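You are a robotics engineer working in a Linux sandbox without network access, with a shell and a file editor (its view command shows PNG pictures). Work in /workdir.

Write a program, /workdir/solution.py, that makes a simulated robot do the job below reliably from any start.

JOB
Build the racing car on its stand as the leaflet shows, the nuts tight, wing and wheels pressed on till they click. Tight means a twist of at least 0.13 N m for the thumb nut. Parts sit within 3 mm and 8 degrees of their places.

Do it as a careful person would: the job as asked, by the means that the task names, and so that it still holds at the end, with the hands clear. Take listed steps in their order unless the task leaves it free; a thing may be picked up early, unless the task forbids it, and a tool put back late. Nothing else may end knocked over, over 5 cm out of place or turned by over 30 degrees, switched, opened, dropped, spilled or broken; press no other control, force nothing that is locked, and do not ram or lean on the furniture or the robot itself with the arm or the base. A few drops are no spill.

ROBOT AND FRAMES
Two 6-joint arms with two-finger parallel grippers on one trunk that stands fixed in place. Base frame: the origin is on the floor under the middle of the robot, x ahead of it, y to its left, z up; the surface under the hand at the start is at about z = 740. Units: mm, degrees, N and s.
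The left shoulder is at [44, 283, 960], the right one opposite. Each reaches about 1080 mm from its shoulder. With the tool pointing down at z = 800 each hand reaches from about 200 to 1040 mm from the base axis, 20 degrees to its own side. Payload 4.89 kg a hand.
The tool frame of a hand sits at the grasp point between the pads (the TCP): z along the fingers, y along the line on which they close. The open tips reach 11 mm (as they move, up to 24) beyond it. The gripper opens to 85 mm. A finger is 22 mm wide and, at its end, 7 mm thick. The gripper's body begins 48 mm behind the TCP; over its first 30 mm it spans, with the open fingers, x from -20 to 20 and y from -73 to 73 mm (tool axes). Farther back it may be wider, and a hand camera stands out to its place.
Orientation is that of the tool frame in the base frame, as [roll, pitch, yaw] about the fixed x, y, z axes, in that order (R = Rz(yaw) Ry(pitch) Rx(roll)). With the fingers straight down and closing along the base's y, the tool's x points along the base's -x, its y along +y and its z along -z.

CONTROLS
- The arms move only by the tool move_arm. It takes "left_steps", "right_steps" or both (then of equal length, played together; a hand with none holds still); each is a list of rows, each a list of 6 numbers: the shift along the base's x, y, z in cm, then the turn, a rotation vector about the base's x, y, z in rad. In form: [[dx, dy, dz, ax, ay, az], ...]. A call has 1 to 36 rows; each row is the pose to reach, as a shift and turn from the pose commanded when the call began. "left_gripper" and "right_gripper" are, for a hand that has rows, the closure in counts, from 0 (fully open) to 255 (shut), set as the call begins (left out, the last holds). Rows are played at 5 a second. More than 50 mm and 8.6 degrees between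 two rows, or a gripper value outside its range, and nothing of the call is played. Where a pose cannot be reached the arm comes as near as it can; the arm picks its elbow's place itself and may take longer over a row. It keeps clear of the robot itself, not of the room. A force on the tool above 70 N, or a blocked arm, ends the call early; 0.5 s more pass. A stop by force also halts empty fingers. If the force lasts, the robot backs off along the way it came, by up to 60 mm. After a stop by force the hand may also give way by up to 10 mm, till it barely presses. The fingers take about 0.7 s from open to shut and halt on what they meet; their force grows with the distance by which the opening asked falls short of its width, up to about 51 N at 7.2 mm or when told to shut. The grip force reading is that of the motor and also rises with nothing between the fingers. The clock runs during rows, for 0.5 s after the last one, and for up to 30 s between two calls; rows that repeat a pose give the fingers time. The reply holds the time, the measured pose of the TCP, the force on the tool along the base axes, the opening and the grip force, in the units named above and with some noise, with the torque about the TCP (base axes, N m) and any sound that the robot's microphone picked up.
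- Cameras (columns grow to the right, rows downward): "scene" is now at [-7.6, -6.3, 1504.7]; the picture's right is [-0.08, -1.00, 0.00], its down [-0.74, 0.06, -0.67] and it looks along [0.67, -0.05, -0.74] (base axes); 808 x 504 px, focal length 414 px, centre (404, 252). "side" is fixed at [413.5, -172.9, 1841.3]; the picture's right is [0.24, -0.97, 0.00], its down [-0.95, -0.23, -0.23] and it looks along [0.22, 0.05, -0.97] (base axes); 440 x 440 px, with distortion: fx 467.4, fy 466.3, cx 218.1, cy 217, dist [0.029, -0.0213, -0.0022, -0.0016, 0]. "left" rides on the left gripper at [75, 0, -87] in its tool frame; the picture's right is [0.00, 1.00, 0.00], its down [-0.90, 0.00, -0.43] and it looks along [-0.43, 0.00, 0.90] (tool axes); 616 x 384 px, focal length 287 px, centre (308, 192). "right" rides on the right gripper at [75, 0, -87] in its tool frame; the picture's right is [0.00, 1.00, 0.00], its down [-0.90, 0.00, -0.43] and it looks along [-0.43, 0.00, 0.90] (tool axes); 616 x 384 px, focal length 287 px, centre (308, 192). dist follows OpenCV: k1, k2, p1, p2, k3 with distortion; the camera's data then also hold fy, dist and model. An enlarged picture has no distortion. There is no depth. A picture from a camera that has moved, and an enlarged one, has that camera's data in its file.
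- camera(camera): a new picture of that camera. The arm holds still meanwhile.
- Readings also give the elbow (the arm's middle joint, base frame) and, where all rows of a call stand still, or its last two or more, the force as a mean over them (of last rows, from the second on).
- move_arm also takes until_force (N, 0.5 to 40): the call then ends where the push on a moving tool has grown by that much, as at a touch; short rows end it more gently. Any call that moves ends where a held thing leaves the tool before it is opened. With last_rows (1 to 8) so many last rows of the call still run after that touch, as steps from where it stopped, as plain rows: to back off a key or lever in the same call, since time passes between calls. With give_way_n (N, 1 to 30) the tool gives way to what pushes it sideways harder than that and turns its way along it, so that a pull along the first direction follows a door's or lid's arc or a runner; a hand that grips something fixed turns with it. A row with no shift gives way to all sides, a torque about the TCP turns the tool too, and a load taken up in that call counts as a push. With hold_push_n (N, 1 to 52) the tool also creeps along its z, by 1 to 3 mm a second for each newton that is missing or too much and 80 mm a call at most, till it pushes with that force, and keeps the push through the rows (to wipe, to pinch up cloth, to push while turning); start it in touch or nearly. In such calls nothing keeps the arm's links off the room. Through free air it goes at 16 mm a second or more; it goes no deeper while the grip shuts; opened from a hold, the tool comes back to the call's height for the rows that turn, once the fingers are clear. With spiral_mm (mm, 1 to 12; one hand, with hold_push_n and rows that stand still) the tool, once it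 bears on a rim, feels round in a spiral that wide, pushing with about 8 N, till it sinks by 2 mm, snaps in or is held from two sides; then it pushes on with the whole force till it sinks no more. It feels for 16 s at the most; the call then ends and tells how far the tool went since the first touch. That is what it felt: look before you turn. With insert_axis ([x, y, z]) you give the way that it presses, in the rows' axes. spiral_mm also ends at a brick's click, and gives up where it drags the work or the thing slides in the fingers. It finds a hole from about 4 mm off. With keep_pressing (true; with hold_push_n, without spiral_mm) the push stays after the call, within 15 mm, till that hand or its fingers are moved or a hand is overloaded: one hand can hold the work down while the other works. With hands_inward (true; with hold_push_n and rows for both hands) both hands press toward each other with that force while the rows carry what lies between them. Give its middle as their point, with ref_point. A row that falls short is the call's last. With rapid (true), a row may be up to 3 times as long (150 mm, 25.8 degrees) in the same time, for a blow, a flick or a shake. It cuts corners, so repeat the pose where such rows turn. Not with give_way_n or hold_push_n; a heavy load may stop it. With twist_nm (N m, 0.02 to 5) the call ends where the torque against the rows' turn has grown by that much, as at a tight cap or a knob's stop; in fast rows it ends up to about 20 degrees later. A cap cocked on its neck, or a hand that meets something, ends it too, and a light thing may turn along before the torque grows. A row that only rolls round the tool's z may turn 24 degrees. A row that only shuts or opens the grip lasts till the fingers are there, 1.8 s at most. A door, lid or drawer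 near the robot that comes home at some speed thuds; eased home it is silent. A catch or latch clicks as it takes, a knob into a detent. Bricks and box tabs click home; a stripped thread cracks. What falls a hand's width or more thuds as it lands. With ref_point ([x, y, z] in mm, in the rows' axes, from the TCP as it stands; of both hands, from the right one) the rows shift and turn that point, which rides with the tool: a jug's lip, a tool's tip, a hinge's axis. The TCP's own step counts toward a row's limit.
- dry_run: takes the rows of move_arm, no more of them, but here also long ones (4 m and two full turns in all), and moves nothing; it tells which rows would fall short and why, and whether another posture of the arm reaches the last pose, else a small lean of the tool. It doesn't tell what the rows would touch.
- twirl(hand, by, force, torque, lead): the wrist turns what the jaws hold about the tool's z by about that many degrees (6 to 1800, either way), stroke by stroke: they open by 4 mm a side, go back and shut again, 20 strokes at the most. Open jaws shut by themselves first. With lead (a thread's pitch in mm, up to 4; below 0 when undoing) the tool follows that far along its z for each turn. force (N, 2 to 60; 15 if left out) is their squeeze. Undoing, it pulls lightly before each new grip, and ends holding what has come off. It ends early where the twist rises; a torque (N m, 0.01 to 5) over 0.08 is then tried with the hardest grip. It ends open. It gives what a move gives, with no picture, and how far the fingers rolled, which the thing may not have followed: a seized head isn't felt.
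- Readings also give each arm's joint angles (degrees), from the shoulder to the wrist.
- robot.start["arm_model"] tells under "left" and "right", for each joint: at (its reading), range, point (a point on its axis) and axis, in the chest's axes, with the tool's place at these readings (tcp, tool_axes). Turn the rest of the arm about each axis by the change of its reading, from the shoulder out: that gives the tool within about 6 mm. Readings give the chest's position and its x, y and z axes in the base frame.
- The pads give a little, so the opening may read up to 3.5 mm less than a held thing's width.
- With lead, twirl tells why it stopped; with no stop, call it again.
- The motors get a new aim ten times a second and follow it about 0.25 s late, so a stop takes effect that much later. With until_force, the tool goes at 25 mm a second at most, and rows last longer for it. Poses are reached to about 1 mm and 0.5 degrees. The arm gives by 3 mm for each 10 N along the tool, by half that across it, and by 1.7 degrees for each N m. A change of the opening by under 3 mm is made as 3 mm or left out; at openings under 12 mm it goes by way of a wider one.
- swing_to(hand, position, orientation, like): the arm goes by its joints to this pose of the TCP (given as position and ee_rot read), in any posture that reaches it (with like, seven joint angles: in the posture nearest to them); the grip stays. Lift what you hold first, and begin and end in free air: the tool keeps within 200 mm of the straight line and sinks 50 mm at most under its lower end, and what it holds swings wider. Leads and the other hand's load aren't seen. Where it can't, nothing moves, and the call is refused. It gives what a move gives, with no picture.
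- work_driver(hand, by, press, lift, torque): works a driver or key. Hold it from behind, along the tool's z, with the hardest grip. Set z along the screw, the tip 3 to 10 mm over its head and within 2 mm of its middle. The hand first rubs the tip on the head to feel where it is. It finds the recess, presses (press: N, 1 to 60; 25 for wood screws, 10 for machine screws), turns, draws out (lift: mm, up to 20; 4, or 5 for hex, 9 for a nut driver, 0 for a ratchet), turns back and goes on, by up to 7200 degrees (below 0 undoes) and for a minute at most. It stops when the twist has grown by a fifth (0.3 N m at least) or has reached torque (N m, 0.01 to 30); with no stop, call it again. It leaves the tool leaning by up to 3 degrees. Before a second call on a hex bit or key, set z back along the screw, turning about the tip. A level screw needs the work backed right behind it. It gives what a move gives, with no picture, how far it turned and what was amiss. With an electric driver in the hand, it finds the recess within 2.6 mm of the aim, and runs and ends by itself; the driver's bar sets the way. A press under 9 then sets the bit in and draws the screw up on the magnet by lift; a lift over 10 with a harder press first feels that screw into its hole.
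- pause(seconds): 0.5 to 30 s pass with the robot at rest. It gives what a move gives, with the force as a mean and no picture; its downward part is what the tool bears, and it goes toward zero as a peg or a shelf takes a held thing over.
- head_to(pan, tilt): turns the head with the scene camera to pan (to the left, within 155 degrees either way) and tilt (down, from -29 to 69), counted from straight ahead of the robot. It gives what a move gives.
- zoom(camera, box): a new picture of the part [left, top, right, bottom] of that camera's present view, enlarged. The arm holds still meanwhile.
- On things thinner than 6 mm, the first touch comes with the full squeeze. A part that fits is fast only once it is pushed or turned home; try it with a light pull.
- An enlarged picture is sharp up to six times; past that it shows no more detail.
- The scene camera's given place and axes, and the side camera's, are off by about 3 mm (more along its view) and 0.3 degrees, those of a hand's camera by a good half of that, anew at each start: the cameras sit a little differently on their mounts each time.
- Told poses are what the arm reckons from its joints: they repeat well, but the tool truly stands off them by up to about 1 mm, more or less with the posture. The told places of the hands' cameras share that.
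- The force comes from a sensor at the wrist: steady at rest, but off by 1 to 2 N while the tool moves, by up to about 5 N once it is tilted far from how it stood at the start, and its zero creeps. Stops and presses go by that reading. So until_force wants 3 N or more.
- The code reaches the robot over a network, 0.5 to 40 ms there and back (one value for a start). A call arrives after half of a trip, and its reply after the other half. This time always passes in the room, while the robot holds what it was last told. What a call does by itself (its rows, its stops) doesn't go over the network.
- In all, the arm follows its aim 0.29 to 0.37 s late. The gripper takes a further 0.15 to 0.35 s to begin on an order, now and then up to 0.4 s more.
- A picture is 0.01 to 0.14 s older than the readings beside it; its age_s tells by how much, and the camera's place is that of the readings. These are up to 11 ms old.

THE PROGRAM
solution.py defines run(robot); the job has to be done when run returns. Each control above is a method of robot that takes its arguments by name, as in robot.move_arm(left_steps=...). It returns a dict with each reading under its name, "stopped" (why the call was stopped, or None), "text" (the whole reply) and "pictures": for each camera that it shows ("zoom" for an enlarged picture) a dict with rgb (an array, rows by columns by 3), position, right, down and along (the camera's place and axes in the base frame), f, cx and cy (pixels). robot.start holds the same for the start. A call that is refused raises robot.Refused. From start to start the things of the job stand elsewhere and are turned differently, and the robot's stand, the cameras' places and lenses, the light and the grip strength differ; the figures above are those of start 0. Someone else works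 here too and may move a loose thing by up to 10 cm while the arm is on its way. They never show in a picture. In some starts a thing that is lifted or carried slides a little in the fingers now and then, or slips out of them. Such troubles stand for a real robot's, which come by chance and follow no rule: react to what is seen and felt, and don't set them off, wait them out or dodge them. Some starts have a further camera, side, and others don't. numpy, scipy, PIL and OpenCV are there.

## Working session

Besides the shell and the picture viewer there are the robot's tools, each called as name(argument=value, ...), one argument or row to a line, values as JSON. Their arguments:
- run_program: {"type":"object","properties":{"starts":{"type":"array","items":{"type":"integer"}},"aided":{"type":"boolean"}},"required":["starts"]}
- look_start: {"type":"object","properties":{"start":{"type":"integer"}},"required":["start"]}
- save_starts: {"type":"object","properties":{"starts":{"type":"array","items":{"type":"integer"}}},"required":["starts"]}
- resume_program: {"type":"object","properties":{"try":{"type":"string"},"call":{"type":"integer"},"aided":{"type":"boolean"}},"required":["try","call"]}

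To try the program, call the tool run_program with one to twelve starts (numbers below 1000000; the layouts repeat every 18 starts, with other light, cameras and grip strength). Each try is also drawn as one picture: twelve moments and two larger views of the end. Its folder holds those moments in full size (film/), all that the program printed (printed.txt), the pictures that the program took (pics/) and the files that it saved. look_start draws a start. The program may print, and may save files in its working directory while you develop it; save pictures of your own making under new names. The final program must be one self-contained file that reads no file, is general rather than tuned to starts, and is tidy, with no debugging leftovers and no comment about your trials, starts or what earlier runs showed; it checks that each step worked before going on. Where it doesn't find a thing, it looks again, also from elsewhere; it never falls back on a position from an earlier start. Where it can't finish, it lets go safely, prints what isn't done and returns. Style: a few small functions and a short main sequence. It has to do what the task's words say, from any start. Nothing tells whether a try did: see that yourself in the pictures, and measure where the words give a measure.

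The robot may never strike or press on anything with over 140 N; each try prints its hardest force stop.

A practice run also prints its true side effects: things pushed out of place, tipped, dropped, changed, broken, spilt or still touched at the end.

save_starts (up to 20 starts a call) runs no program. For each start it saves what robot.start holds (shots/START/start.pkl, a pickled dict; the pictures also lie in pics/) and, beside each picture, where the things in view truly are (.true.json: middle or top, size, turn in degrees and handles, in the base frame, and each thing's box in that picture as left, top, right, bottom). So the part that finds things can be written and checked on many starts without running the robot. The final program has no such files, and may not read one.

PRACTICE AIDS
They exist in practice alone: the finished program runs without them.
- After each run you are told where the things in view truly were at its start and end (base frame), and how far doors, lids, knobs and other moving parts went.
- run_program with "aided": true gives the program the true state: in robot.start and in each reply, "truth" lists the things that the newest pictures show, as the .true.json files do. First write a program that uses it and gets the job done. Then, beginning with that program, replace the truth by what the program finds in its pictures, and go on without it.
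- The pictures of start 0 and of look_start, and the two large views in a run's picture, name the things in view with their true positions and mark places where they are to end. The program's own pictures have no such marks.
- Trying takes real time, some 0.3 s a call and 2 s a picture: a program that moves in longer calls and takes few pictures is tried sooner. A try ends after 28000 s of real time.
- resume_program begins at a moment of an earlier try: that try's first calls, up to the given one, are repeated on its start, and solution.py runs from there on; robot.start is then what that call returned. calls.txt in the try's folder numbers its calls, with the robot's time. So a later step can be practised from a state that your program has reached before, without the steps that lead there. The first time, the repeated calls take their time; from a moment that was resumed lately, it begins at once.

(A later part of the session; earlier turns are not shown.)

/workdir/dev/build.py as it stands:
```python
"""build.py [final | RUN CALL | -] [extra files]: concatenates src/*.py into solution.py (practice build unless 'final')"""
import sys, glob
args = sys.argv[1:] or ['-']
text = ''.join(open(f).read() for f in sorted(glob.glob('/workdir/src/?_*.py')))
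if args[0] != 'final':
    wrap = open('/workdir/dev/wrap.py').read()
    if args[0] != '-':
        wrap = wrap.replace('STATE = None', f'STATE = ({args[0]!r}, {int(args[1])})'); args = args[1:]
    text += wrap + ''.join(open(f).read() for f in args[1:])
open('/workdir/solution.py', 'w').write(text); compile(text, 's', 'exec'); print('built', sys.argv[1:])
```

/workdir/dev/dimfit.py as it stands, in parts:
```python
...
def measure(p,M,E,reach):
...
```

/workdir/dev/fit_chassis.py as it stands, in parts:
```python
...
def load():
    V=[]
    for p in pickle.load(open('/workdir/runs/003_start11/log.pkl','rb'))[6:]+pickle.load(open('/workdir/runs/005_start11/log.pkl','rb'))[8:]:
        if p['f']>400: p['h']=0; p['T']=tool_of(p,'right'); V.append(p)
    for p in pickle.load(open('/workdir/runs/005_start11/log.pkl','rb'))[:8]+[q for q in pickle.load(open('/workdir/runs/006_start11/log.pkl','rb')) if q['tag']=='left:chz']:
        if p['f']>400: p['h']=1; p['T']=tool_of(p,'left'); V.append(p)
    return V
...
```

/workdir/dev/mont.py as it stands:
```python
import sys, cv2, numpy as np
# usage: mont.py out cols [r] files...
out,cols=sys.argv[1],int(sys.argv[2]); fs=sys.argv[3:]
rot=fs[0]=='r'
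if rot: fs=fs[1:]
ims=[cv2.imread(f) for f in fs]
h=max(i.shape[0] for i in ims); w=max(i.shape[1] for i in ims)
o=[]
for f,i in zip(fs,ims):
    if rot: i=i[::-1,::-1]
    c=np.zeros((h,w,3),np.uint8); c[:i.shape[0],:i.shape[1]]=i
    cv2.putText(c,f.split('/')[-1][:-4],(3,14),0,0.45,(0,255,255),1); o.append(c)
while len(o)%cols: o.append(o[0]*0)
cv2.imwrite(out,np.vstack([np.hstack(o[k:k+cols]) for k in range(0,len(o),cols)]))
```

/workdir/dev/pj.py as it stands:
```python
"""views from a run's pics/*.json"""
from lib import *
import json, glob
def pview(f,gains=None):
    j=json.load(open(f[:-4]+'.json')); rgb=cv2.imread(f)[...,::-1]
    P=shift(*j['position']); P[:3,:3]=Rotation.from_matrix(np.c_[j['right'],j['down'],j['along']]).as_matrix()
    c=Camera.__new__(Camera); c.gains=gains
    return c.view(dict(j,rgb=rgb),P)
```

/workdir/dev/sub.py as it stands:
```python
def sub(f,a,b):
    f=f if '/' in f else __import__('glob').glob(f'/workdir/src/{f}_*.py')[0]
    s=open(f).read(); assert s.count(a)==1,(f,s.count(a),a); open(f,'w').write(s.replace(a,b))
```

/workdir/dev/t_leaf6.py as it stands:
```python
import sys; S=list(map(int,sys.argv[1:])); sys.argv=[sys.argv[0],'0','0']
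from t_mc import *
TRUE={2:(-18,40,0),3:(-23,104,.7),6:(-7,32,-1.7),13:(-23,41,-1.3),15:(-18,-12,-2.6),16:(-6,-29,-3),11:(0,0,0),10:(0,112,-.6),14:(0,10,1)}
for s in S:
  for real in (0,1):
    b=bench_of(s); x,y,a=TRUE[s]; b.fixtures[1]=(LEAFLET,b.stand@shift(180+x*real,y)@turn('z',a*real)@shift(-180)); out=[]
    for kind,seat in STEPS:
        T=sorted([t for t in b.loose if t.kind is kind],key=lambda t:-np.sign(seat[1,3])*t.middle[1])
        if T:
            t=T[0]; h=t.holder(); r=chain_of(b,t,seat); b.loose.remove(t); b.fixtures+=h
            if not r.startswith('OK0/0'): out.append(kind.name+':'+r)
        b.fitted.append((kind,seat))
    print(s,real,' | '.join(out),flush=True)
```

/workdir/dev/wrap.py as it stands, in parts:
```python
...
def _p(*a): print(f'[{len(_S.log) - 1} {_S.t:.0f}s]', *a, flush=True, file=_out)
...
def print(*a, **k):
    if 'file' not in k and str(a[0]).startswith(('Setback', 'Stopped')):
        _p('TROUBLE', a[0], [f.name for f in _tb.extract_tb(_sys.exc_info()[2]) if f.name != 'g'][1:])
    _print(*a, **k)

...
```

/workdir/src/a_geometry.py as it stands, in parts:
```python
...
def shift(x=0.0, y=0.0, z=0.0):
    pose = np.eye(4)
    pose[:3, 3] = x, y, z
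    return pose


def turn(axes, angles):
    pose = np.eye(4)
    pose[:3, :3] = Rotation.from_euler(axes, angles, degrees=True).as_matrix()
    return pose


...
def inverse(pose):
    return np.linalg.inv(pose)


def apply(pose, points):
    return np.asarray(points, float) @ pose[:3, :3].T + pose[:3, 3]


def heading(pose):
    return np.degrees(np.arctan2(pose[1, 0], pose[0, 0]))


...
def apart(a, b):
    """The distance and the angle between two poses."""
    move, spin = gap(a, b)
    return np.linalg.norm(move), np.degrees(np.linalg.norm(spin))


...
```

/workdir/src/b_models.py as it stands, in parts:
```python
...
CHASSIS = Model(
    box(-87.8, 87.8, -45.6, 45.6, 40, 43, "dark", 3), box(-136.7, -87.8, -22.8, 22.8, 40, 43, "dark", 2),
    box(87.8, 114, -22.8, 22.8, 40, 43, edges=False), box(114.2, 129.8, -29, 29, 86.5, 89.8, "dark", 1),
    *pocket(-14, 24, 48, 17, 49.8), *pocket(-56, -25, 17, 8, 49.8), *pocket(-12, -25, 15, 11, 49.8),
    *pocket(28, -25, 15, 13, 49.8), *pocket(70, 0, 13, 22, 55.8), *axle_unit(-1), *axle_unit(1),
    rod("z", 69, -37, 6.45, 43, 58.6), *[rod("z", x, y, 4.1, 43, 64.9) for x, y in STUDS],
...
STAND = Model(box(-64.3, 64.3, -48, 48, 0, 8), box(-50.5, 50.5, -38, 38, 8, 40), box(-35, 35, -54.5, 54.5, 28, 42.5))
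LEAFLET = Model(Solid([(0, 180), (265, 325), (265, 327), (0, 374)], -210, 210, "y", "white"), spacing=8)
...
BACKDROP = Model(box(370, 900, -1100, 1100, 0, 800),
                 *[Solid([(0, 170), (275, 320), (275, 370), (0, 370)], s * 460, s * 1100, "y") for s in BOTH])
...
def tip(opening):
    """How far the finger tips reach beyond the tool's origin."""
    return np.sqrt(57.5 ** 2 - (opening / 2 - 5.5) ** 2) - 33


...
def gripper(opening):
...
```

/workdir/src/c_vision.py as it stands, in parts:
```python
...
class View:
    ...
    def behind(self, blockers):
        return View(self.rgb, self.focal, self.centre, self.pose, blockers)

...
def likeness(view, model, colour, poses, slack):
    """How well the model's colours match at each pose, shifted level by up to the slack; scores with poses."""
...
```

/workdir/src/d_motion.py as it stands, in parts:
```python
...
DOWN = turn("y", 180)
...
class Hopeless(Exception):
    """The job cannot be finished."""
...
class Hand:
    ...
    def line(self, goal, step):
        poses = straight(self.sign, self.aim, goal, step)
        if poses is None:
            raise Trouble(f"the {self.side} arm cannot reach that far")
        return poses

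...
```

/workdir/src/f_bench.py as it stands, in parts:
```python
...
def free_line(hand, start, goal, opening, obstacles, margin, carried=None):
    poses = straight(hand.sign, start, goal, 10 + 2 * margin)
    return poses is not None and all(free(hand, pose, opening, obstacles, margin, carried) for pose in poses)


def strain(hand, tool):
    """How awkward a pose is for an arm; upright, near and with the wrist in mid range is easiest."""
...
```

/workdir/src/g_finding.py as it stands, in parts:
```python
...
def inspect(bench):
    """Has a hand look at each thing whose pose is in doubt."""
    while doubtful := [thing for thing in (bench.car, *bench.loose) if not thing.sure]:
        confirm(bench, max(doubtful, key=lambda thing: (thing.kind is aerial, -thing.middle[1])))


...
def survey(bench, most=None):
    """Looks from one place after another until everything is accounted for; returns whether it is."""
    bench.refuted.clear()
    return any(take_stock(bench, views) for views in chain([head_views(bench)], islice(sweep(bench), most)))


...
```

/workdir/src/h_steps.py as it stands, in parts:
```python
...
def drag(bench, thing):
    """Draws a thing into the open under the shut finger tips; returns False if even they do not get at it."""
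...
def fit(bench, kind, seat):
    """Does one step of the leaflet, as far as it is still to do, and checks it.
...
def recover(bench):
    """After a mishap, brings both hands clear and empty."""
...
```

```bash
cd /workdir/dev && sed -n '/^def verdict/,$p' ../src/c_vision.py; cat sub.py; cat wrap.py | head -70
```

```text
def verdict(views, model, colour, pose, spread=(2, 2, 0, 0, 0, 4)):
    """How well a thing shows at a pose that is about right, by its colours and edges, and its exact pose."""
    pose, share = measure(views, model, pose, spread)
    return np.mean([likeness(view, model, colour, [pose], 0)[0][0] + share for view in views]) / 2, pose


def agreement(view, model, pose):
    """The area in which a view shows the colours that a thing would have at a pose."""
    patch, area = view.cut(apply(pose, model.middle), model.reach + 6, 0.5), 0
    inks = {name: number for number, name in enumerate({solid.colour for solid in model.solids} - {None}, 1)}
    drawn = patch.paint(model, pose, np.zeros(patch.rgb.shape[:2], np.uint8), lambda solid: inks.get(solid.colour))
    for name, ink in inks.items():
        area += 0.25 * (coloured(patch.rgb, name) & (drawn == ink)).sum()
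    return area


def way_round(views, model, pose):
    """The pose of a thing; for a plain box, the half turn of it that its marks plainly speak for, if any."""
    if len(model.bodies) > 1:
        return pose
    turns = [pose @ shift(*model.middle) @ turn(axis, 180) @ shift(*-model.middle) for axis in "xyz"]
    return max([pose, *turns], key=lambda way: 30 * (way is pose) + sum(agreement(view, model, way) for view in views))


def recognise(views, model, colour, point, rests, slack):
    """The best match of a thing near a point of the table, as a score and a pose; `rests` are its ways to lie."""
    matches = [(0.0, shift(*point) @ rests[0][0])]
    spreads = [(off, off, 0, 0, 0, 5) for off in ((3.5, 7) if 45 < model.reach < 100 else (3.5,))]
    for rest, period in rests:
        poses = [shift(*point) @ turn("z", yaw) @ rest for yaw in range(0, period, 10)]
        poses = [shift(*point[:2] - apply(pose, model.middle)[:2]) @ pose for pose in poses]
        found = ranked(likeness(views[0], model, colour, poses, slack))
        found = [pose for score, pose in found if score > max(0.25, found[0][0] - 0.12)]
        for _ in range(3):
            matches += [verdict(views, model, colour, pose, spread) for pose, spread in product(found[:1], spreads)]
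            found = [pose for pose in found if 35 < apart(pose, found[0])[1] < period - 35]
    return ranked(matches)[0]


def tumble(views, model, colour, pose, angle, count, slack):
    """Turns a thing at random by about the angle (rad) and finds each turn where the views agree; the best first."""
    middle, eyes, matches = apply(pose, model.middle), np.array([view.pose[:3, 3] for view in views]), []
    poses = [nudge([*middle, *spin]) @ shift(*-middle) @ pose
             for spin in np.random.default_rng(0).normal(0, angle, (count, 3))]
    for turned, *sightings in zip(poses, *(likeness(view, model, colour, poses, slack) for view in views)):
        rays = unit(np.array([apply(seen, model.middle) for _, seen in sightings]) - eyes)
        across = np.eye(3) - rays[:, None] * rays[..., None]
        point = np.linalg.solve(across.sum(0) + 1e-6 * np.eye(3), (across @ eyes[..., None]).sum(0))[:, 0]
        miss = np.linalg.norm(across[0] @ (point - eyes[0]))
        matches.append((np.mean([score for score, _ in sightings]) - miss / 30, shift(*point - middle) @ turned))
    return ranked(matches)


def recognise_askew(views, model, colour, pose, slack):
    """The best match of a thing that may lie at any height and slant near a pose, from two views or more."""
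    matches = []
    for _, rough in tumble(views, model, colour, pose, 2, 700, slack)[:8]:
        closer = tumble(views, model, colour, rough, 0.15, 40, 8)[0][1]
        closer = measure(views, model, closer, (2, 2, 2, 5, 5, 5))[0]
        matches.append(verdict(views, model, colour, closer, (1, 1, 1, 2, 2, 2)))
    return ranked(matches)[0]
def sub(f,a,b):
    f=f if '/' in f else __import__('glob').glob(f'/workdir/src/{f}_*.py')[0]
    s=open(f).read(); assert s.count(a)==1,(f,s.count(a),a); open(f,'w').write(s.replace(a,b))


# ================================================================ practice-only logging
import pickle as _pk, time as _tm, traceback as _tb, os as _os, sys as _sys
np.set_printoptions(suppress=True, linewidth=200, precision=2)
_TN = {'finned controller': controller, 'small receiver': receiver, 'steering servo': servo, 'car motor': motor, 'car battery': battery, 'battery strap': strap,
       'thumb nut': nut, 'aerial tube': aerial, 'rear wing': wing, 'front bumper': bumper, 'racing wheel': wheel, 'car chassis': chassis}
class _Spy:
    def __init__(s, robot, replay=()):
        s._on = 0; s.r, s.log, s.replay, s.t, s.truth, s.Refused = robot, [], list(replay), 0, None, robot.Refused
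        s.start = s.replay.pop(0)[2] if s.replay else robot.start
        s.log.append(('start', {}, s._pack(s.start)))
        if replay: s.start = s._unpack(s.start)
    def _pack(s, r):
        r = dict(r); r['pictures'] = {k: dict(p, rgb=p['rgb'] if isinstance(p['rgb'], bytes) else cv2.imencode('.png', p['rgb'], [16, 1])[1].tobytes()) for k, p in (r.get('pictures') or {}).items()}
        return r
    def _unpack(s, r):
        return dict(r, pictures={k: dict(p, rgb=cv2.imdecode(np.frombuffer(p['rgb'], np.uint8), 1)) for k, p in r['pictures'].items()})
    def __getattr__(s, name):
        def call(**a):
            if len(s.log) > 2600: raise SystemExit('call cap')
            if s.replay:
                n, a0, r = s.replay.pop(0)
                if n != name: raise SystemExit(f'replay diverged at call {len(s.log)}: {n} vs {name}')
                s.log.append((n, a0, r)); r = s._unpack(r)
            else:
                r = getattr(s.r, name)(**a); s.log.append((name, a, s._pack(r if name in ('camera', 'zoom') else dict(r, pictures={}))))
            s.t = r.get('t', s.t)
            if name in ('camera', 'zoom'): s.truth = r.get('truth')
            _T = {t['name']: t['centre'] for t in r.get('truth') or []}
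            if 'front bumper' in _T and 'car chassis' in _T and getattr(s, '_on', 0) == 1 and _T['front bumper'][2] - _T['car chassis'][2] > -17.5 and abs(_T['front bumper'][1] - _T['car chassis'][1]) > 3.5:
                s._on = 2; _p('JUMP', _T['front bumper'], _T['car chassis'])
            odd = [l for l in r['text'].split('\n') if l and not l.startswith(('left', 'right', 'chest', 'head', 't:'))] if name not in ('camera', 'zoom') else []
            odd = [l[:110] for l in odd if 'changed by as much' not in l and not l.startswith('strokes')]
            if odd: _p('   !', name, odd)
            return r
        return call
_S = None
_out = None
def _p(*a): print(f'[{len(_S.log) - 1} {_S.t:.0f}s]', *a, flush=True, file=_out)
def _six(T): return np.r_[T[:3, 3], np.degrees(Rotation.from_matrix(T[:3, :3]).as_rotvec())]
def _xyh(T): return np.r_[T[:3, 3], heading(T)].round(1)
def _true(kind, point):
    c = [t for t in _S.truth or [] if _TN.get(t['name']) is kind]
    if not c: return ''
    t = min(c, key=lambda t: np.linalg.norm(t['centre'] - point)); return f"true-est {(t['centre'] - point).round(1)} yaw {t.get('yaw')} tilt {t.get('tilt')}"
def _hook(name, after=None, before=None):
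    f = globals()[name]
    def g(*a, **k):
        t0 = _tm.process_time(); b = before(*a, **k) if before else None
        r = f(*a, **k)
        if after: after(r, b, _tm.process_time() - t0, *a, **k)
        return r
    globals()[name] = g
_last = {}
def _keep(n): return lambda r, *a, **k: _last.__setitem__(n, r)
_hook('recognise_askew', lambda r, b, t, *a: _p('  askew', f'{r[0]:.2f}', _six(r[1]).round(1), f'{t:.0f}s'))
_hook('unseated', lambda r, b, t, bench: _p('UNSEATED', [k.name for k, _ in r]))
_hook('verdict', lambda r, b, t, *a: (len(a) < 5 or a[4] != (3, 5, 3, 3, 3, 6)) and _last.__setitem__('verdict', r)); _hook('ranked', _keep('ranked')); _hook('measure', lambda r, b, t, views, model, *a: model is CHASSIS and _last.__setitem__('carshare', r[1]))
_lean = lambda T: round(np.degrees(np.arccos(min(1, -T[2, 2]))))
_hook('find_car', lambda r, b, t, bench: _p('car', _xyh(bench.stand), 'leaflet y', (inverse(bench.stand) @ bench.fixtures[1][1])[1, 3].round(), [_six(inverse(CAMERA) @ h.mount) for h in bench.hands]))
_hook('spot', lambda r, b, t, bench, views, kind, rests: _p('spot', kind.name, [_xyh(x.pose).round().tolist() for x in bench.loose[b:]], f'{t:.1f}s'), lambda bench, *a: len(bench.loose))
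_hook('confirm', lambda r, b, t, bench, thing: _p('confirm', thing.kind.name, round(thing.kind.tumbled(thing.pose)), thing.sure, f"{_last['ranked'][0][0]:.2f} v{sum(n == 'zoom' for n, _, _ in _S.log[b[1]:])}", _xyh(thing.pose), 'moved', np.round(apart(b[0], thing.pose), 1), _true(thing.kind, thing.middle)), lambda bench, thing: (thing.pose, len(_S.log)))
_hook('lies_as_known', lambda r, b, t, bench, hand, thing: _p('last look', thing.kind.name, r, f"{_last['verdict'][0]:.2f}", np.round(apart(b, _last['verdict'][1]), 1), _true(thing.kind, thing.middle)), lambda bench, hand, thing: _last.__setitem__('verdict', (-1, thing.pose)) or thing.pose)
_hook('plan_grasp', lambda r, b, t, bench, thing, goals, hands, seated=False: _p('plan', thing.kind.name, 'seat' if seated else 'aside', r and (r.hand.side, _lean(r.tool), _lean(r.goal @ r.hold), apply(r.hold, (0, 0, tip(r.width))).round(1), _xyh(r.goal).round()), f'{t:.1f}s'))
_hook('plan_handover', lambda r, b, t, bench, thing, *a: _p('plan', thing.kind.name, 'over', r and [(g.hand.side, _lean(g.tool), _lean(g.goal @ g.hold), apply(g.hold, (0, 0, tip(g.width))).round(1)) for g in r], f'{t:.1f}s'))
_hook('plan_drag', lambda r, b, t, bench, thing: _p('plan', thing.kind.name, 'drag', r and (r[0].side, _lean(r[2]), r[3][:2, 3]), f'{t:.1f}s'))
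_hook('pick', lambda r, b, t, bench, thing, grasp: _p('picked', thing.kind.name, grasp.hand.opening))
_hook('sight_load', lambda r, b, t, hand, views: _p('  hold', f'{r:.2f}', _six(inverse(shift(z=tip(hand.width) - 5)) @ inverse(hand.hold) @ b @ shift(z=tip(hand.width) - 5))), lambda hand, views: hand.hold)
_hook('sight_car', lambda r, b, t, bench, hand, *f: _p('  car', hand.side, _six(inverse(bench.stand) @ bench.car.pose), f"{_last.get('carshare', 0):.2f}"))
```

View /workdir/runs/078_start154/film.png

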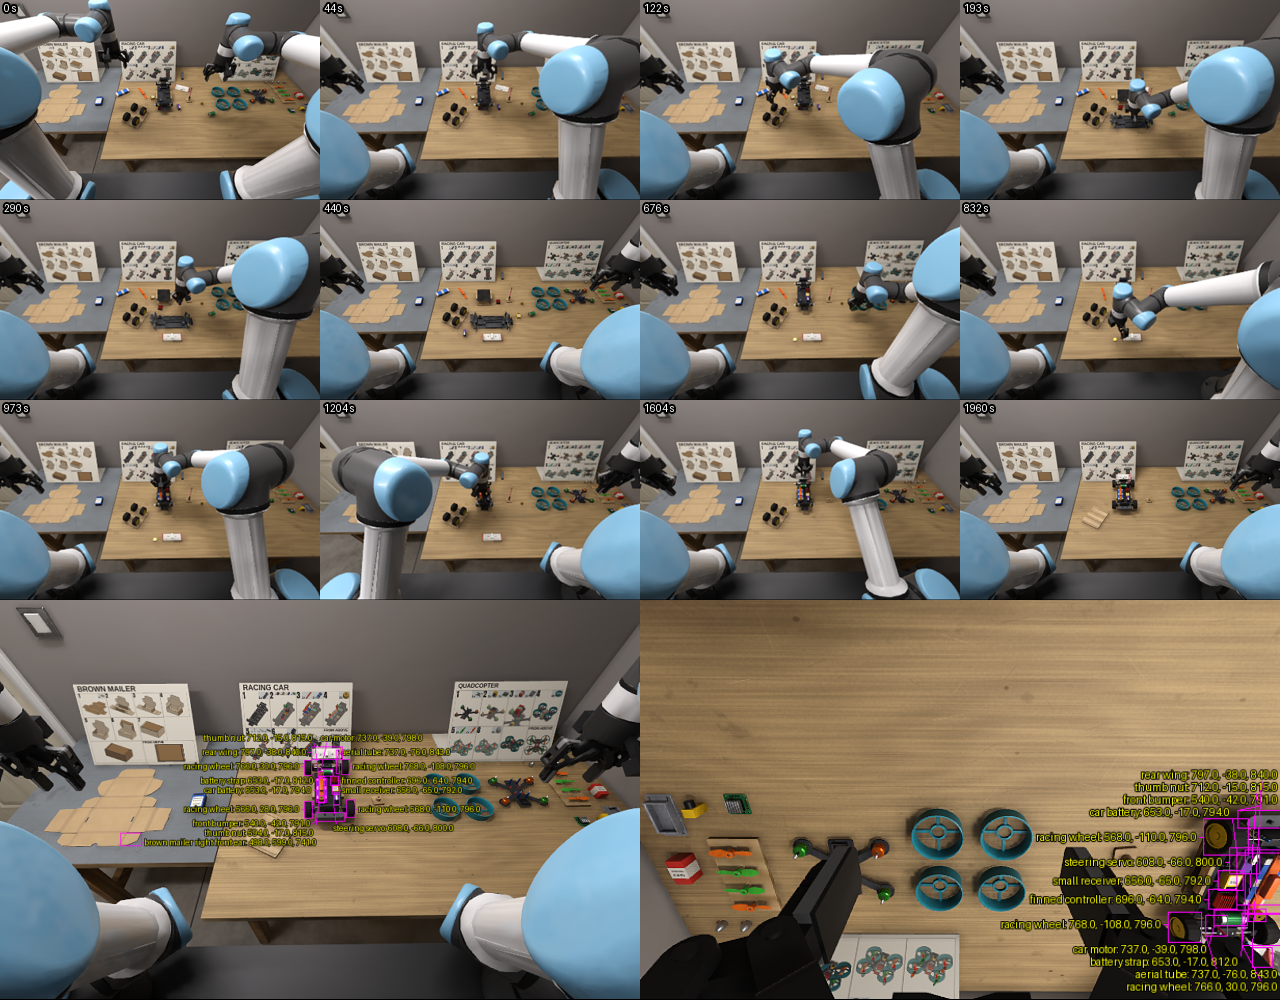

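```bash
cd /workdir/dev && PYTHONPATH=.:$PYTHONPATH python3 - <<'E'
from sub import sub
sub('g','''    seen = measure([scene], CHASSIS, bench.stand, (5, 5, 0, 0, 0, 0.3))[0]
    bench.eye = scene.pose = bench.stand @ inverse(seen) @ bench.eye
    leaflet = likeness(scene.behind([(CHASSIS, bench.stand)]), LEAFLET, "white", [bench.stand], 150)[0][1]
    leaflet = bench.stand @ shift(y=(inverse(bench.stand) @ leaflet)[1, 3])
    leaflet = measure([scene], LEAFLET, leaflet, (0, 15, 0, 0, 0, 0))[0]
    bench.fixtures = [(STAND, bench.stand), (LEAFLET, leaflet), (BACKDROP, bench.stand)]
''','''    (_, seen), = likeness(scene, CHASSIS, "dark", [bench.stand], 25)
    seen = measure([scene], CHASSIS, seen, (3.5, 3.5, 0, 0, 0, 0.1))[0]
    bench.eye = scene.pose = bench.stand @ inverse(seen) @ bench.eye
    bench.fixtures = [(STAND, bench.stand), (LEAFLET, find_leaflet(scene, bench.stand)), (BACKDROP, bench.stand)]


def find_leaflet(scene, stand):
    """The pose behind the stand at which most of the leaflet's outline shows."""
    views = [scene.behind([(CHASSIS, stand)])]
    fits = [measure(views, LEAFLET, stand @ shift(-5, y), (8, 10, 0, 0, 0, 2)) for y in range(-150, 151, 20)]
    return max(fits, key=lambda fit: fit[1])[0]
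''')
sub('f','''        tool = shift(*thing.middle) @ turn("zyz", (roll, lean, yaw)) @ DOWN @ shift(z=-tip(0))
        hand = min(''','''        tool = turn("zyz", (roll, lean, yaw)) @ DOWN
        tips = apply(tool, gripper(0).corners)
        tool = shift(*thing.middle - tips[tips[:, 2] < tips[:, 2].min() + 0.5].mean(0)) @ tool
        hand = min(''')
sub('h','''{hand: hand.line(move @ hand.aim, 4)}, hold_push_n=6)''','''{hand: hand.line(move @ hand.aim, 4)}, hold_push_n=6, insert_axis=[0, 0, -1])''')
E
cat > t_leaf7.py <<'E'
from lib import *
from pj import pview
import glob,collections
cal=pickle.load(open('cal2.pkl','rb')); R=collections.defaultdict(list)
for d in sorted(glob.glob('../runs/0[4-9]*_start*')):
    s=int(d.split('start')[1]); fs=[f for f in sorted(glob.glob(d+'/pics/00[1-9]_scene.png'))]
    if not fs: continue
    C=cal[s%18,'left'][0]; C=shift(round((C[0,3]-17)/50)*50+17,round((C[1,3]-10)/50)*50+10,740)
    scene=pview(fs[0]); (_,s0),=likeness(scene,CHASSIS,'dark',[C],25); seen,sh=measure([scene],CHASSIS,s0,(3.5,3.5,0,0,0,.1))
    scene.pose=C@inverse(seen)@scene.pose; m=find_leaflet(scene,C); mid=apply(inverse(C)@m,(180,0,0))
    R[s%18].append(f'{s}: {(s0-C)[:2,3].round()}>{(seen-C)[:2,3].round()} {sh:.2f} leaf({mid[0]-180:.0f},{mid[1]:.0f},{heading(m):.1f})')
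for k in sorted(R): print(k,*dict.fromkeys(R[k]),sep=' | ')
E
OMP_NUM_THREADS=1 PYTHONPATH=.:$PYTHONPATH python3 t_leaf7.py; python3 - <<'E'
import glob,json
for f in sorted(glob.glob('/workdir/runs/078_start154/pics/*.json'),key=lambda f:int(f.split('/')[-1].split('_')[0])):
    n=int(f.split('/')[-1].split('_')[0])
    if 440<n<600: j=json.load(open(f)); print(f.split('/')[-1][:-5],[round(x) for x in j['position']],end='; ')
E
```

```text
0 | 144: [-5. -3.]>[-4. -0.] 0.47 leaf(-0,-1,0.8)
1 | 145: [-0. -3.]>[ 1. -2.] 0.45 leaf(6,-1,0.2)
2 | 146: [-0.  0.]>[-5.  1.] 0.48 leaf(-18,40,-0.1)
3 | 147: [ 0. -3.]>[ 3. -3.] 0.49 leaf(-17,104,0.8)
4 | 148: [-15.  -1.]>[-10.  -0.] 0.46 leaf(2,0,0.2)
5 | 149: [ -1. -10.]>[ 3. -7.] 0.42 leaf(-1,-2,0.3)
6 | 150: [15. -4.]>[12. -3.] 0.55 leaf(1,32,-1.2)
7 | 151: [-0. -3.]>[-3. -4.] 0.48 leaf(4,42,0.5)
8 | 152: [-1.  3.]>[2. 4.] 0.52 leaf(2,1,-0.7)
9 | 135: [-9. -4.]>[-13.  -4.] 0.43 leaf(-6,1,1.1) | 153: [0. 0.]>[-4.  4.] 0.44 leaf(3,1,0.0)
10 | 136: [-9.  0.]>[-12.   3.] 0.50 leaf(4,113,-0.7) | 154: [-5.  0.]>[-4.  2.] 0.44 leaf(3,111,-0.3)
11 | 137: [ 4. -7.]>[ 1. -6.] 0.55 leaf(6,-1,0.2) | 155: [ 5. -4.]>[-2. -0.] 0.53 leaf(5,-0,-0.0)
12 | 138: [5. 4.]>[5. 7.] 0.50 leaf(10,-3,0.7) | 156: [-8. -5.]>[-5. -4.] 0.45 leaf(0,-3,0.6)
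13 | 139: [-10.   2.]>[-11.   3.] 0.48 leaf(-30,41,-1.3)
14 | 140: [ 5. -0.]>[2. 2.] 0.46 leaf(2,10,1.3)
15 | 141: [ 0. -0.]>[-3.  3.] 0.49 leaf(-18,-11,-2.4) | 159: [ 9. -4.]>[ 2. -1.] 0.52 leaf(-14,-14,-2.9)
16 | 142: [-9. -1.]>[-9.  0.] 0.57 leaf(-4,-29,-3.1) | 160: [-13.  -8.]>[-14.  -5.] 0.43 leaf(-11,-29,-1.7)
441_zoom [578, -16, 922]; 447_left [579, -16, 958]; 448_zoom [579, -16, 958]; 452_zoom [658, 79, 913]; 460_zoom [591, 117, 969]; 464_zoom [722, 247, 969]; 467_zoom [852, 117, 970]; 469_zoom [-8, -1, 1503]; 470_zoom [-8, -1, 1503]; 471_zoom [-8, -1, 1503]; 472_zoom [-8, -1, 1503]; 475_zoom [631, 183, 969]; 478_zoom [761, 314, 968]; 482_zoom [696, 146, 912]; 492_zoom [519, -219, 1024]; 495_zoom [505, -304, 923]; 498_zoom [609, -408, 923]; 501_zoom [811, -264, 953]; 504_zoom [251, -143, 966]; 507_zoom [425, -189, 966]; 511_zoom [398, -70, 923]; 514_zoom [257, -32, 923]; 518_zoom [566, 98, 970]; 521_zoom [744, 147, 970]; 524_zoom [863, 34, 929]; 527_zoom [589, 200, 975]; 530_zoom [515, 239, 974]; 533_zoom [561, 276, 974]; 536_zoom [488, 315, 975]; 539_scene [-8, -1, 1503]; 543_zoom [685, 102, 937]; 550_left [488, 94, 883]; 559_scene [-8, -1, 1503]; 563_left [467, -37, 945]; 570_zoom [354, 27, 968]; 573_zoom [467, 145, 928]; 577_zoom [464, -164, 913]; 585_right [578, -16, 947]; 586_zoom [578, -16, 947]; 591_right [578, -16, 943]; 592_zoom [578, -16, 943]; 
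```

```bash
cd /workdir/dev && P=../runs/078_start154/pics; python3 mont.py /tmp/m1.png 3 $P/452_zoom.png $P/460_zoom.png $P/475_zoom.png $P/482_zoom.png $P/518_zoom.png $P/543_zoom.png; cat > xdrag2.py <<'E'

# ---- experiment: leaning drags
_product = product
LEAN = [20]
def product(*a, **k):
    return _product(LEAN, *a[1:], **k) if a and a[0] == (0, 20, 40, 55) else _product(*a, **k)
def product(*a, **k):
    return _product(LEAN, *a[1:], **k) if a and isinstance(a[0], tuple) and len(a) == 4 and a[0] == (0, 20, 40, 55) else _product(*a, **k)
def clear_stand(bench):
    survey(bench, 0)
    for kind, lean in ((strap, 20), (strap, 40), (nut, 20), (receiver, 40), (bumper, 55), (strap, 0)):
        LEAN[0] = lean
        for t in [t for t in bench.loose if t.kind is kind][:1]:
            before = t.middle
            try:
                if drag(bench, t):
                    want = t.middle; inspect(bench)
                    _p('DRAGGED', kind.name, lean, 'wanted', want - before, 'got', t.middle - before, t.sure)
                else: _p('DRAG NO PLAN', kind.name, lean)
            except (Trouble, bench.robot.Refused) as e:
                _p('DRAG TROUBLE', kind.name, e); recover(bench)
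    raise Hopeless('experiment over')
E
cd ..; python3 dev/build.py - dev/xdrag2.py; tail -25 dev/wrap.py | cut -c1-220
```

```text
built ['-', 'dev/xdrag2.py']
    _states[len(_S.log) - 1] = _dump(bench); _p('STATE', len(bench.fitted))
_hook('fit', _save); _hook('seat_chassis', _save)
_run = run
REPLAY = None
STATE = None
def run(robot):
    global _S, _out, find_car, clear_stand, seat_chassis, STEPS
    if not type(robot).__name__ == 'Off': _out = open('log.txt', 'w')
    _S = _Spy(robot, _pk.load(open(REPLAY[0], 'rb'))[:REPLAY[1] + 1] if REPLAY else ())
    if STATE:
        state = _pk.load(open(f'/workdir/runs/{STATE[0]}/states.pkl', 'rb'))[STATE[1]]
        if not REPLAY:
            whole = _pk.load(open(f'/workdir/runs/{STATE[0]}/log.pkl', 'rb'))
            _S.start = _S._unpack(whole[0][2]); _S.log = whole[:1] + [(n, a, dict(r, pictures={})) for n, a, r in whole[1:STATE[1] + 1]]
        else:
            _S.log += [(n, a, r) for n, a, r in _S.replay[:STATE[1]]]; _S.replay = _S.replay[STATE[1]:]
        _states[STATE[1]] = state
        find_car, clear_stand, seat_chassis, STEPS = lambda bench: _load(bench, state), lambda bench: None, lambda bench: None, STEPS[len(state['fitted']):]
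    t0 = _tm.time()
    try: _run(_S)
    except SystemExit as e: _p("exit", e)
    except BaseException: _p(_tb.format_exc()); print(_tb.format_exc()[-300:])
    finally:
        _p('END real', round(_tm.time() - t0), 'cpu', round(_tm.process_time()))
        if not type(robot).__name__ == 'Off': _pk.dump(_S.log, open('log.pkl', 'wb')); _pk.dump(_states, open('states.pkl', 'wb'))
```

View /tmp/m1.png

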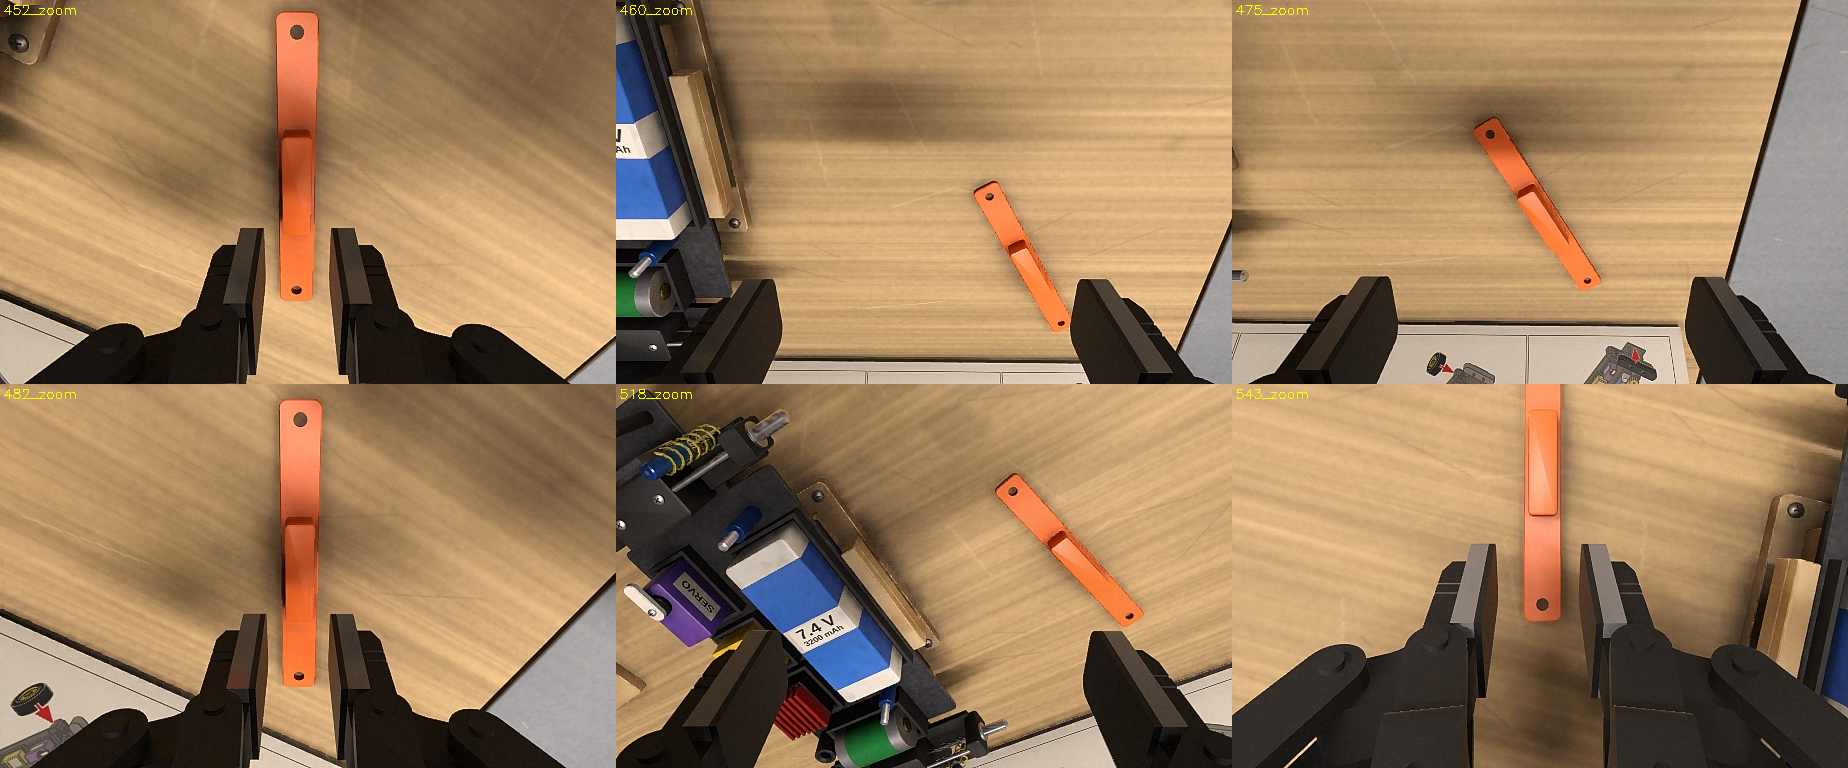

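run_program(
  starts=[155],
  aided=true,
)

```text
start 155: the program ran to its end; ended at 292 s after 155 calls; force stops 0; side effects: none; picture: runs/079_start155/film.png
truly, at the start (base frame, mm): car battery middle [835.0, 137.0, 751.0], turned 6.0 degrees; finned controller middle [830.0, 18.0, 751.0], turned 75.0 degrees; small receiver middle [742.0, -185.0, 749.0], turned -49.0 degrees; steering servo middle [604.0, -342.0, 757.0], turned -2.0 degrees; car motor middle [771.0, 25.0, 753.0], turned 87.0 degrees; battery strap middle [977.0, 178.0, 747.0], turned -92.0 degrees; front bumper middle [734.0, -273.0, 748.0], turned -110.0 degrees; aerial tube middle [768.0, -394.0, 808.0], turned -62.0 degrees; racing wheel middle [542.0, 94.0, 776.0], turned -4.0 degrees; racing wheel middle [537.0, 27.0, 776.0], turned 176.0 degrees; racing wheel middle [626.0, 88.0, 776.0], turned -4.0 degrees; racing wheel middle [621.0, 20.0, 776.0], turned 176.0 degrees; thumb nut middle [594.0, -195.0, 746.0], turned 29.0 degrees; rear wing middle [833.0, -289.0, 750.0], turned -87.0 degrees; wheel board middle [580.0, 57.0, 746.0], turned -94.0 degrees; propeller duct middle [645.0, -492.0, 754.0], turned -90.0 degrees
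truly, at the end (base frame, mm): car battery middle [835.0, 137.0, 751.0], turned 6.0 degrees; finned controller middle [830.0, 18.0, 751.0], turned 75.0 degrees; small receiver middle [700.0, -200.0, 749.0], turned -49.0 degrees; steering servo middle [604.0, -342.0, 757.0], turned -2.0 degrees; car motor middle [771.0, 25.0, 753.0], turned 87.0 degrees; battery strap middle [963.0, 261.0, 747.0], turned -97.0 degrees; front bumper middle [712.0, -311.0, 748.0], turned -110.0 degrees; aerial tube middle [768.0, -394.0, 808.0], turned -62.0 degrees; racing wheel middle [542.0, 94.0, 776.0], turned -4.0 degrees; racing wheel middle [537.0, 27.0, 776.0], turned 176.0 degrees; racing wheel middle [626.0, 88.0, 776.0], turned -4.0 degrees; racing wheel middle [621.0, 20.0, 776.0], turned 176.0 degrees; thumb nut middle [594.0, -196.0, 746.0], turned 28.0 degrees; rear wing middle [833.0, -289.0, 750.0], turned -87.0 degrees; brown mailer right front ear middle [548.0, 549.0, 741.0], turned to -0.0 degrees (shut 90.0, open 0.0); brown mailer front wall middle [547.0, 651.0, 741.0], turned to 0.0 degrees (shut 90.0, open 0.0)
truly, parts that move: brown mailer right front ear turns from 90 (shut) to 0 (open) degrees: -0 at the start, -0 to -0 on the way, -0 at the end; brown mailer front wall turns from 90 (shut) to 0 (open) degrees: 0 at the start, 0 to 0 on the way, 0 at the end; brown mailer right lid wing turns from 90 (shut) to 0 (open) degrees: 0 at the start, 0 to 0 on the way, 0 at the end
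Stopped because experiment over. Not done: controller, receiver, servo, motor, battery, strap, thumb nut, thumb nut, aerial, wing, bumper, wheel, wheel, wheel, wheel.
```

```bash
cd /workdir && grep -h "DRAG\|drag\|leaflet\| ! " runs/079_*/log.txt | cut -c1-230 | head -50
```

```text
[32 44s] car [717.4 -89.9 739.9   0. ] leaflet y -0.0 [array([ 1.96,  1.59, -2.28, -0.  ,  0.12, -0.  ]), array([ 1.65, -0.39,  1.26, -0.  , -0.08,  0.05])]
[80 126s] plan strap drag ('left', 20, array([-7.81, 44.32])) 0.1s
[95 157s] DRAGGED strap 20 wanted [-7.81 44.32  0.  ] got [-7.69 44.72  0.  ] True
[95 157s] plan strap drag ('left', 40, array([-7.81, 44.32])) 0.1s
[110 192s] DRAGGED strap 40 wanted [-7.81 44.32  0.  ] got [-6.26 38.69 -0.  ] True
[110 192s] plan thumb nut drag ('right', 20, array([-45.,   0.])) 0.1s
[125 225s] DRAGGED thumb nut 20 wanted [-45.   0.   0.] got [-45.   0.   0.] False
[125 225s] plan receiver drag ('right', 40, array([-42.29, -15.39])) 0.2s
[140 257s] DRAGGED receiver 40 wanted [-42.29 -15.39   0.  ] got [-42.57 -15.1    0.  ] True
[140 257s] plan bumper drag ('right', 55, array([-22.5 , -38.97])) 0.2s
[154 288s] DRAGGED bumper 55 wanted [-22.5  -38.97   0.  ] got [-21.96 -37.63   0.  ] True
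[154 288s] plan strap drag None 0.2s
[154 288s] DRAG NO PLAN strap 0
```

```bash
cd /workdir && python3 - <<'E'
import pickle,glob
L=pickle.load(open(glob.glob('runs/079_*/log.pkl')[0],'rb'))
for i in list(range(111,120))+list(range(127,132)):
    n,a,r=L[i]; print(i,n,{k:v for k,v in a.items() if 'steps' not in k},r.get('right_position'),r.get('right_contact_force'),r.get('stopped'))
E
sed -n '/^def gripper/,/^def pads/p' src/b_models.py; grep -h "confirm thumb\|spot thumb" runs/079_*/log.txt
```

```text
111 move_arm {} [399.9, -519.6, 1100.6] [0.3, 0.0, 0.1] None
112 move_arm {'right_gripper': 255} [399.9, -519.6, 1100.6] [0.1, 0.0, 0.1] None
113 move_arm {'right_gripper': 255} [591.7, -194.9, 839.3] [0.4, -1.1, 0.7] None
114 move_arm {'until_force': 5} [590.8, -195.2, 784.3] [0.7, 0.0, 1.0] None
115 move_arm {'until_force': 4} [591.4, -195.1, 778.9] [0.2, -0.4, 1.5] stopped in row 8 (right hand): the force on the tool changed by as much as was asked; the commanded pose now lies on the row's line, as far along as the tool got
116 move_arm {'hold_push_n': 6, 'insert_axis': [0, 0, -1]} [546.6, -194.8, 772.0] [0.7, -0.2, 0.8] None
117 move_arm {} [546.6, -194.8, 775.9] [0.6, -0.3, 0.5] None
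118 move_arm {'right_gripper': 255} [546.6, -194.7, 775.9] [0.7, -0.4, 0.6] None
119 move_arm {} [546.6, -194.9, 831.0] [0.4, -0.4, 0.4] None
127 move_arm {'right_gripper': 255} [745.7, -179.3, 842.8] [-0.7, -1.2, 1.0] None
128 move_arm {'until_force': 5} [746.0, -179.5, 787.9] [0.3, -0.5, 1.3] None
129 move_arm {'until_force': 4} [745.9, -179.4, 784.2] [0.2, -0.6, 1.8] stopped in row 8 (right hand): the force on the tool changed by as much as was asked; the commanded pose now lies on the row's line, as far along as the tool got
130 move_arm {'hold_push_n': 6, 'insert_axis': [0, 0, -1]} [704.0, -193.9, 784.0] [2.3, 0.2, 5.9] None
131 move_arm {} [703.6, -195.0, 785.5] [0.0, -0.5, 1.0] None
def gripper(opening):
    inner, end, shut = opening / 2, tip(opening), 1 - opening / WIDEST
    knuckle = (70 - 8 * shut ** 2, -92 + 25 * shut)
    solids = [Solid([(-20, -48), (20, -48), (43, -80), (43, -100), (-43, -100), (-43, -80)], -20, 20, "x"),
              rod("z", 0, 0, 38, -205, -98), box(-54, -30, -17, 17, -123, -81), box(30, 70, -6, 6, -127, -100)]
    for s in BOTH:
        links = [(inner, end - 38), (inner + 13, end - 37), (inner + 31, end - 44), (knuckle[0] + 1, knuckle[1] + 4),
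                 (knuckle[0] - 5, knuckle[1] - 5), (14, -86), (8, -80)]
        solids += [box(-11, 11, s * inner, s * (inner + 7.5), end - 37.5, end),
                   box(-7.5, 7.5, s * (inner + 7), s * (inner + 13.5), end - 40, end - 6),
                   Solid([(s * y, z) for y, z in links], -17, 17, "x")]
    return Model(*solids)


def pads(opening):
[37 49s] spot thumb nut [[595.0, -195.0, 740.0, -1.0]] 0.6s
[52 89s] confirm thumb nut 0 True 0.73 v1 [ 593.6 -195.3  740.    -1.3] moved [1.4 0.7] true-est [ 0.4  0.3 -0.5] yaw 29.0 tilt 0
[125 225s] confirm thumb nut 0 False 0.35 v2 [ 548.6 -195.3  740.    -1.3] moved [0. 0.] true-est [45.4 -0.7 -0.5] yaw 28.0 tilt 0
```

```bash
cd /workdir/dev && PYTHONPATH=.:$PYTHONPATH python3 - <<'E'
from sub import sub
sub('f','''            tool = shift(z=1) @ tool
        if strain(hand, tool) < np.inf and free_line(hand, shift(z=-3)''','''            tool = shift(z=1) @ tool
        if any(np.less(apart(tool, other), (12, 40)).all() for other in bench.failed):
            continue
        if strain(hand, tool) < np.inf and free_line(hand, shift(z=-3)''')
sub('f','''# poses of a tool that were not reached, or at which a grasp has failed''','''# poses of a tool that were not reached, or that are not worth a second try''')
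sub('h','''        hand, way_in, tool, move = plan
''','''        hand, way_in, tool, move = plan
        bench.failed.append(tool)
''')
E
sed -i 's/^TRUE=.*/TRUE={2:(-30,40,0),3:(-32,104,1),13:(-35,41,-2),15:(-28,-12,-3.5),16:(-18,-29,-3.5),11:(-3,3,0),10:(-8,112,-.6),14:(-8,8,1),4:(-8,0,0),12:(-8,0,0),1:(-8,0,0),8:(-8,3,0)}/' t_leaf6.py
for s in "2 4 1" "3 16 12" "13 11 10" "15 14 8"; do OMP_NUM_THREADS=1 PYTHONPATH=.:$PYTHONPATH python3 t_leaf6.py $s > "/tmp/l7_${s// /_}.txt" & done; wait; cat /tmp/l7_*.txt
```

```text
13 0 controller:0>0(30/30) OK0/0p6
13 1 controller:0>0(30/30) OK0/0p6
11 0 controller:0>0(0/0) OK0/0p6 | strap:OK45/45p21 | thumb nut:STUCK 3s
11 1 controller:0>0(0/0) OK0/0p6 | strap:OK45/45p22 | thumb nut:STUCK 3s
10 0 controller:STUCK 3s | servo:OK30/30p16
10 1 controller:STUCK 3s | servo:OK30/30p16 | bumper:OK15/15p27
15 0 controller:OK30/30p22 | receiver:0>0(60/60) 0>0(0/0) OK0/0p12 | bumper:OK15/15p27
15 1 controller:OK30/30p22 | receiver:0>0(60/60) 0>0(0/0) OK0/0p12 | bumper:OK15/15p27
14 0 thumb nut:0>0(15/15) OK0/0p12 | wheel:OK15/0p14
14 1 thumb nut:0>0(15/15) OK0/0p12 | wheel:OK15/0p14
8 0 receiver:0>0(0/0) OK0/0p12 | thumb nut:0>0(15/15) OK0/0p12
8 1 receiver:0>0(0/0) OK0/0p12 | thumb nut:0>0(15/15) OK0/0p12
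2 0 controller:[thumb nut] STUCK 4s | receiver:STUCK 4s | motor:0>0(15/15) OK0/0p6 | bumper:DRAG0[34. 29.] 0s OK0/0p27
2 1 controller:[thumb nut] STUCK 5s | receiver:STUCK 4s | motor:0>0(15/15) OK0/0p6 | bumper:DRAG0[34. 29.] 0s OK0/0p27
4 0 receiver:[wing] STUCK 2s | thumb nut:0>0(0/0) OK0/0p12 | aerial:OK15/15p0 | wing:OK15/15p17 | wheel:OK15/15p0 | wheel:OK21/15p0
4 1 receiver:[wing] STUCK 2s | thumb nut:0>0(0/0) OK0/0p12 | aerial:OK15/15p0 | wing:OK15/15p17 | wheel:OK15/15p0 | wheel:OK21/15p0
1 0 controller:OK30/30p22 | receiver:0>0(60/60) OK30/30p21 | strap:STUCK 2s | thumb nut:STUCK 2s
1 1 controller:OK30/30p22 | receiver:0>0(60/60) OK30/30p21 | strap:STUCK 2s | thumb nut:STUCK 2s
3 0 
3 1 
16 0 thumb nut:0>0(0/0) OK0/0p12
16 1 thumb nut:0>0(0/0) OK0/0p12
12 0 receiver:[bumper] DRAG20[-23. -39.] 1s OK0/0p12 | aerial:OK15/15p0 | wing:OK15/15p17 | wheel:OK15/15p0
12 1 receiver:[bumper] DRAG20[-23. -39.] 1s OK0/0p12 | aerial:OK15/15p0 | wing:OK15/15p17 | wheel:OK15/15p0
```

```bash
cd /workdir && python3 dev/build.py final && awk 'length>120' solution.py; cp solution.py final_v4.py; diff final_v3.py final_v4.py
```

```text
built ['final']
954c954
<         self.failed = []                    # poses of a tool that were not reached, or at which a grasp has failed
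---
>         self.failed = []                    # poses of a tool that were not reached, or that are not worth a second try
1244c1244,1246
<         tool = shift(*thing.middle) @ turn("zyz", (roll, lean, yaw)) @ DOWN @ shift(z=-tip(0))
---
>         tool = turn("zyz", (roll, lean, yaw)) @ DOWN
>         tips = apply(tool, gripper(0).corners)
>         tool = shift(*thing.middle - tips[tips[:, 2] < tips[:, 2].min() + 0.5].mean(0)) @ tool
1247a1250,1251
>         if any(np.less(apart(tool, other), (12, 40)).all() for other in bench.failed):
>             continue
1302c1306,1307
<     seen = measure([scene], CHASSIS, bench.stand, (5, 5, 0, 0, 0, 0.3))[0]
---
>     (_, seen), = likeness(scene, CHASSIS, "dark", [bench.stand], 25)
>     seen = measure([scene], CHASSIS, seen, (3.5, 3.5, 0, 0, 0, 0.1))[0]
1304,1307c1309,1316
<     leaflet = likeness(scene.behind([(CHASSIS, bench.stand)]), LEAFLET, "white", [bench.stand], 150)[0][1]
<     leaflet = bench.stand @ shift(y=(inverse(bench.stand) @ leaflet)[1, 3])
<     leaflet = measure([scene], LEAFLET, leaflet, (0, 15, 0, 0, 0, 0))[0]
<     bench.fixtures = [(STAND, bench.stand), (LEAFLET, leaflet), (BACKDROP, bench.stand)]
---
>     bench.fixtures = [(STAND, bench.stand), (LEAFLET, find_leaflet(scene, bench.stand)), (BACKDROP, bench.stand)]
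> 
> 
> def find_leaflet(scene, stand):
>     """The pose behind the stand at which most of the leaflet's outline shows."""
>     views = [scene.behind([(CHASSIS, stand)])]
>     fits = [measure(views, LEAFLET, stand @ shift(-5, y), (8, 10, 0, 0, 0, 2)) for y in range(-150, 151, 20)]
>     return max(fits, key=lambda fit: fit[1])[0]
1647a1657
>         bench.failed.append(tool)
1654c1664
<         play(bench.robot, {hand: hand.line(move @ hand.aim, 4)}, hold_push_n=6)
---
>         play(bench.robot, {hand: hand.line(move @ hand.aim, 4)}, hold_push_n=6, insert_axis=[0, 0, -1])
```

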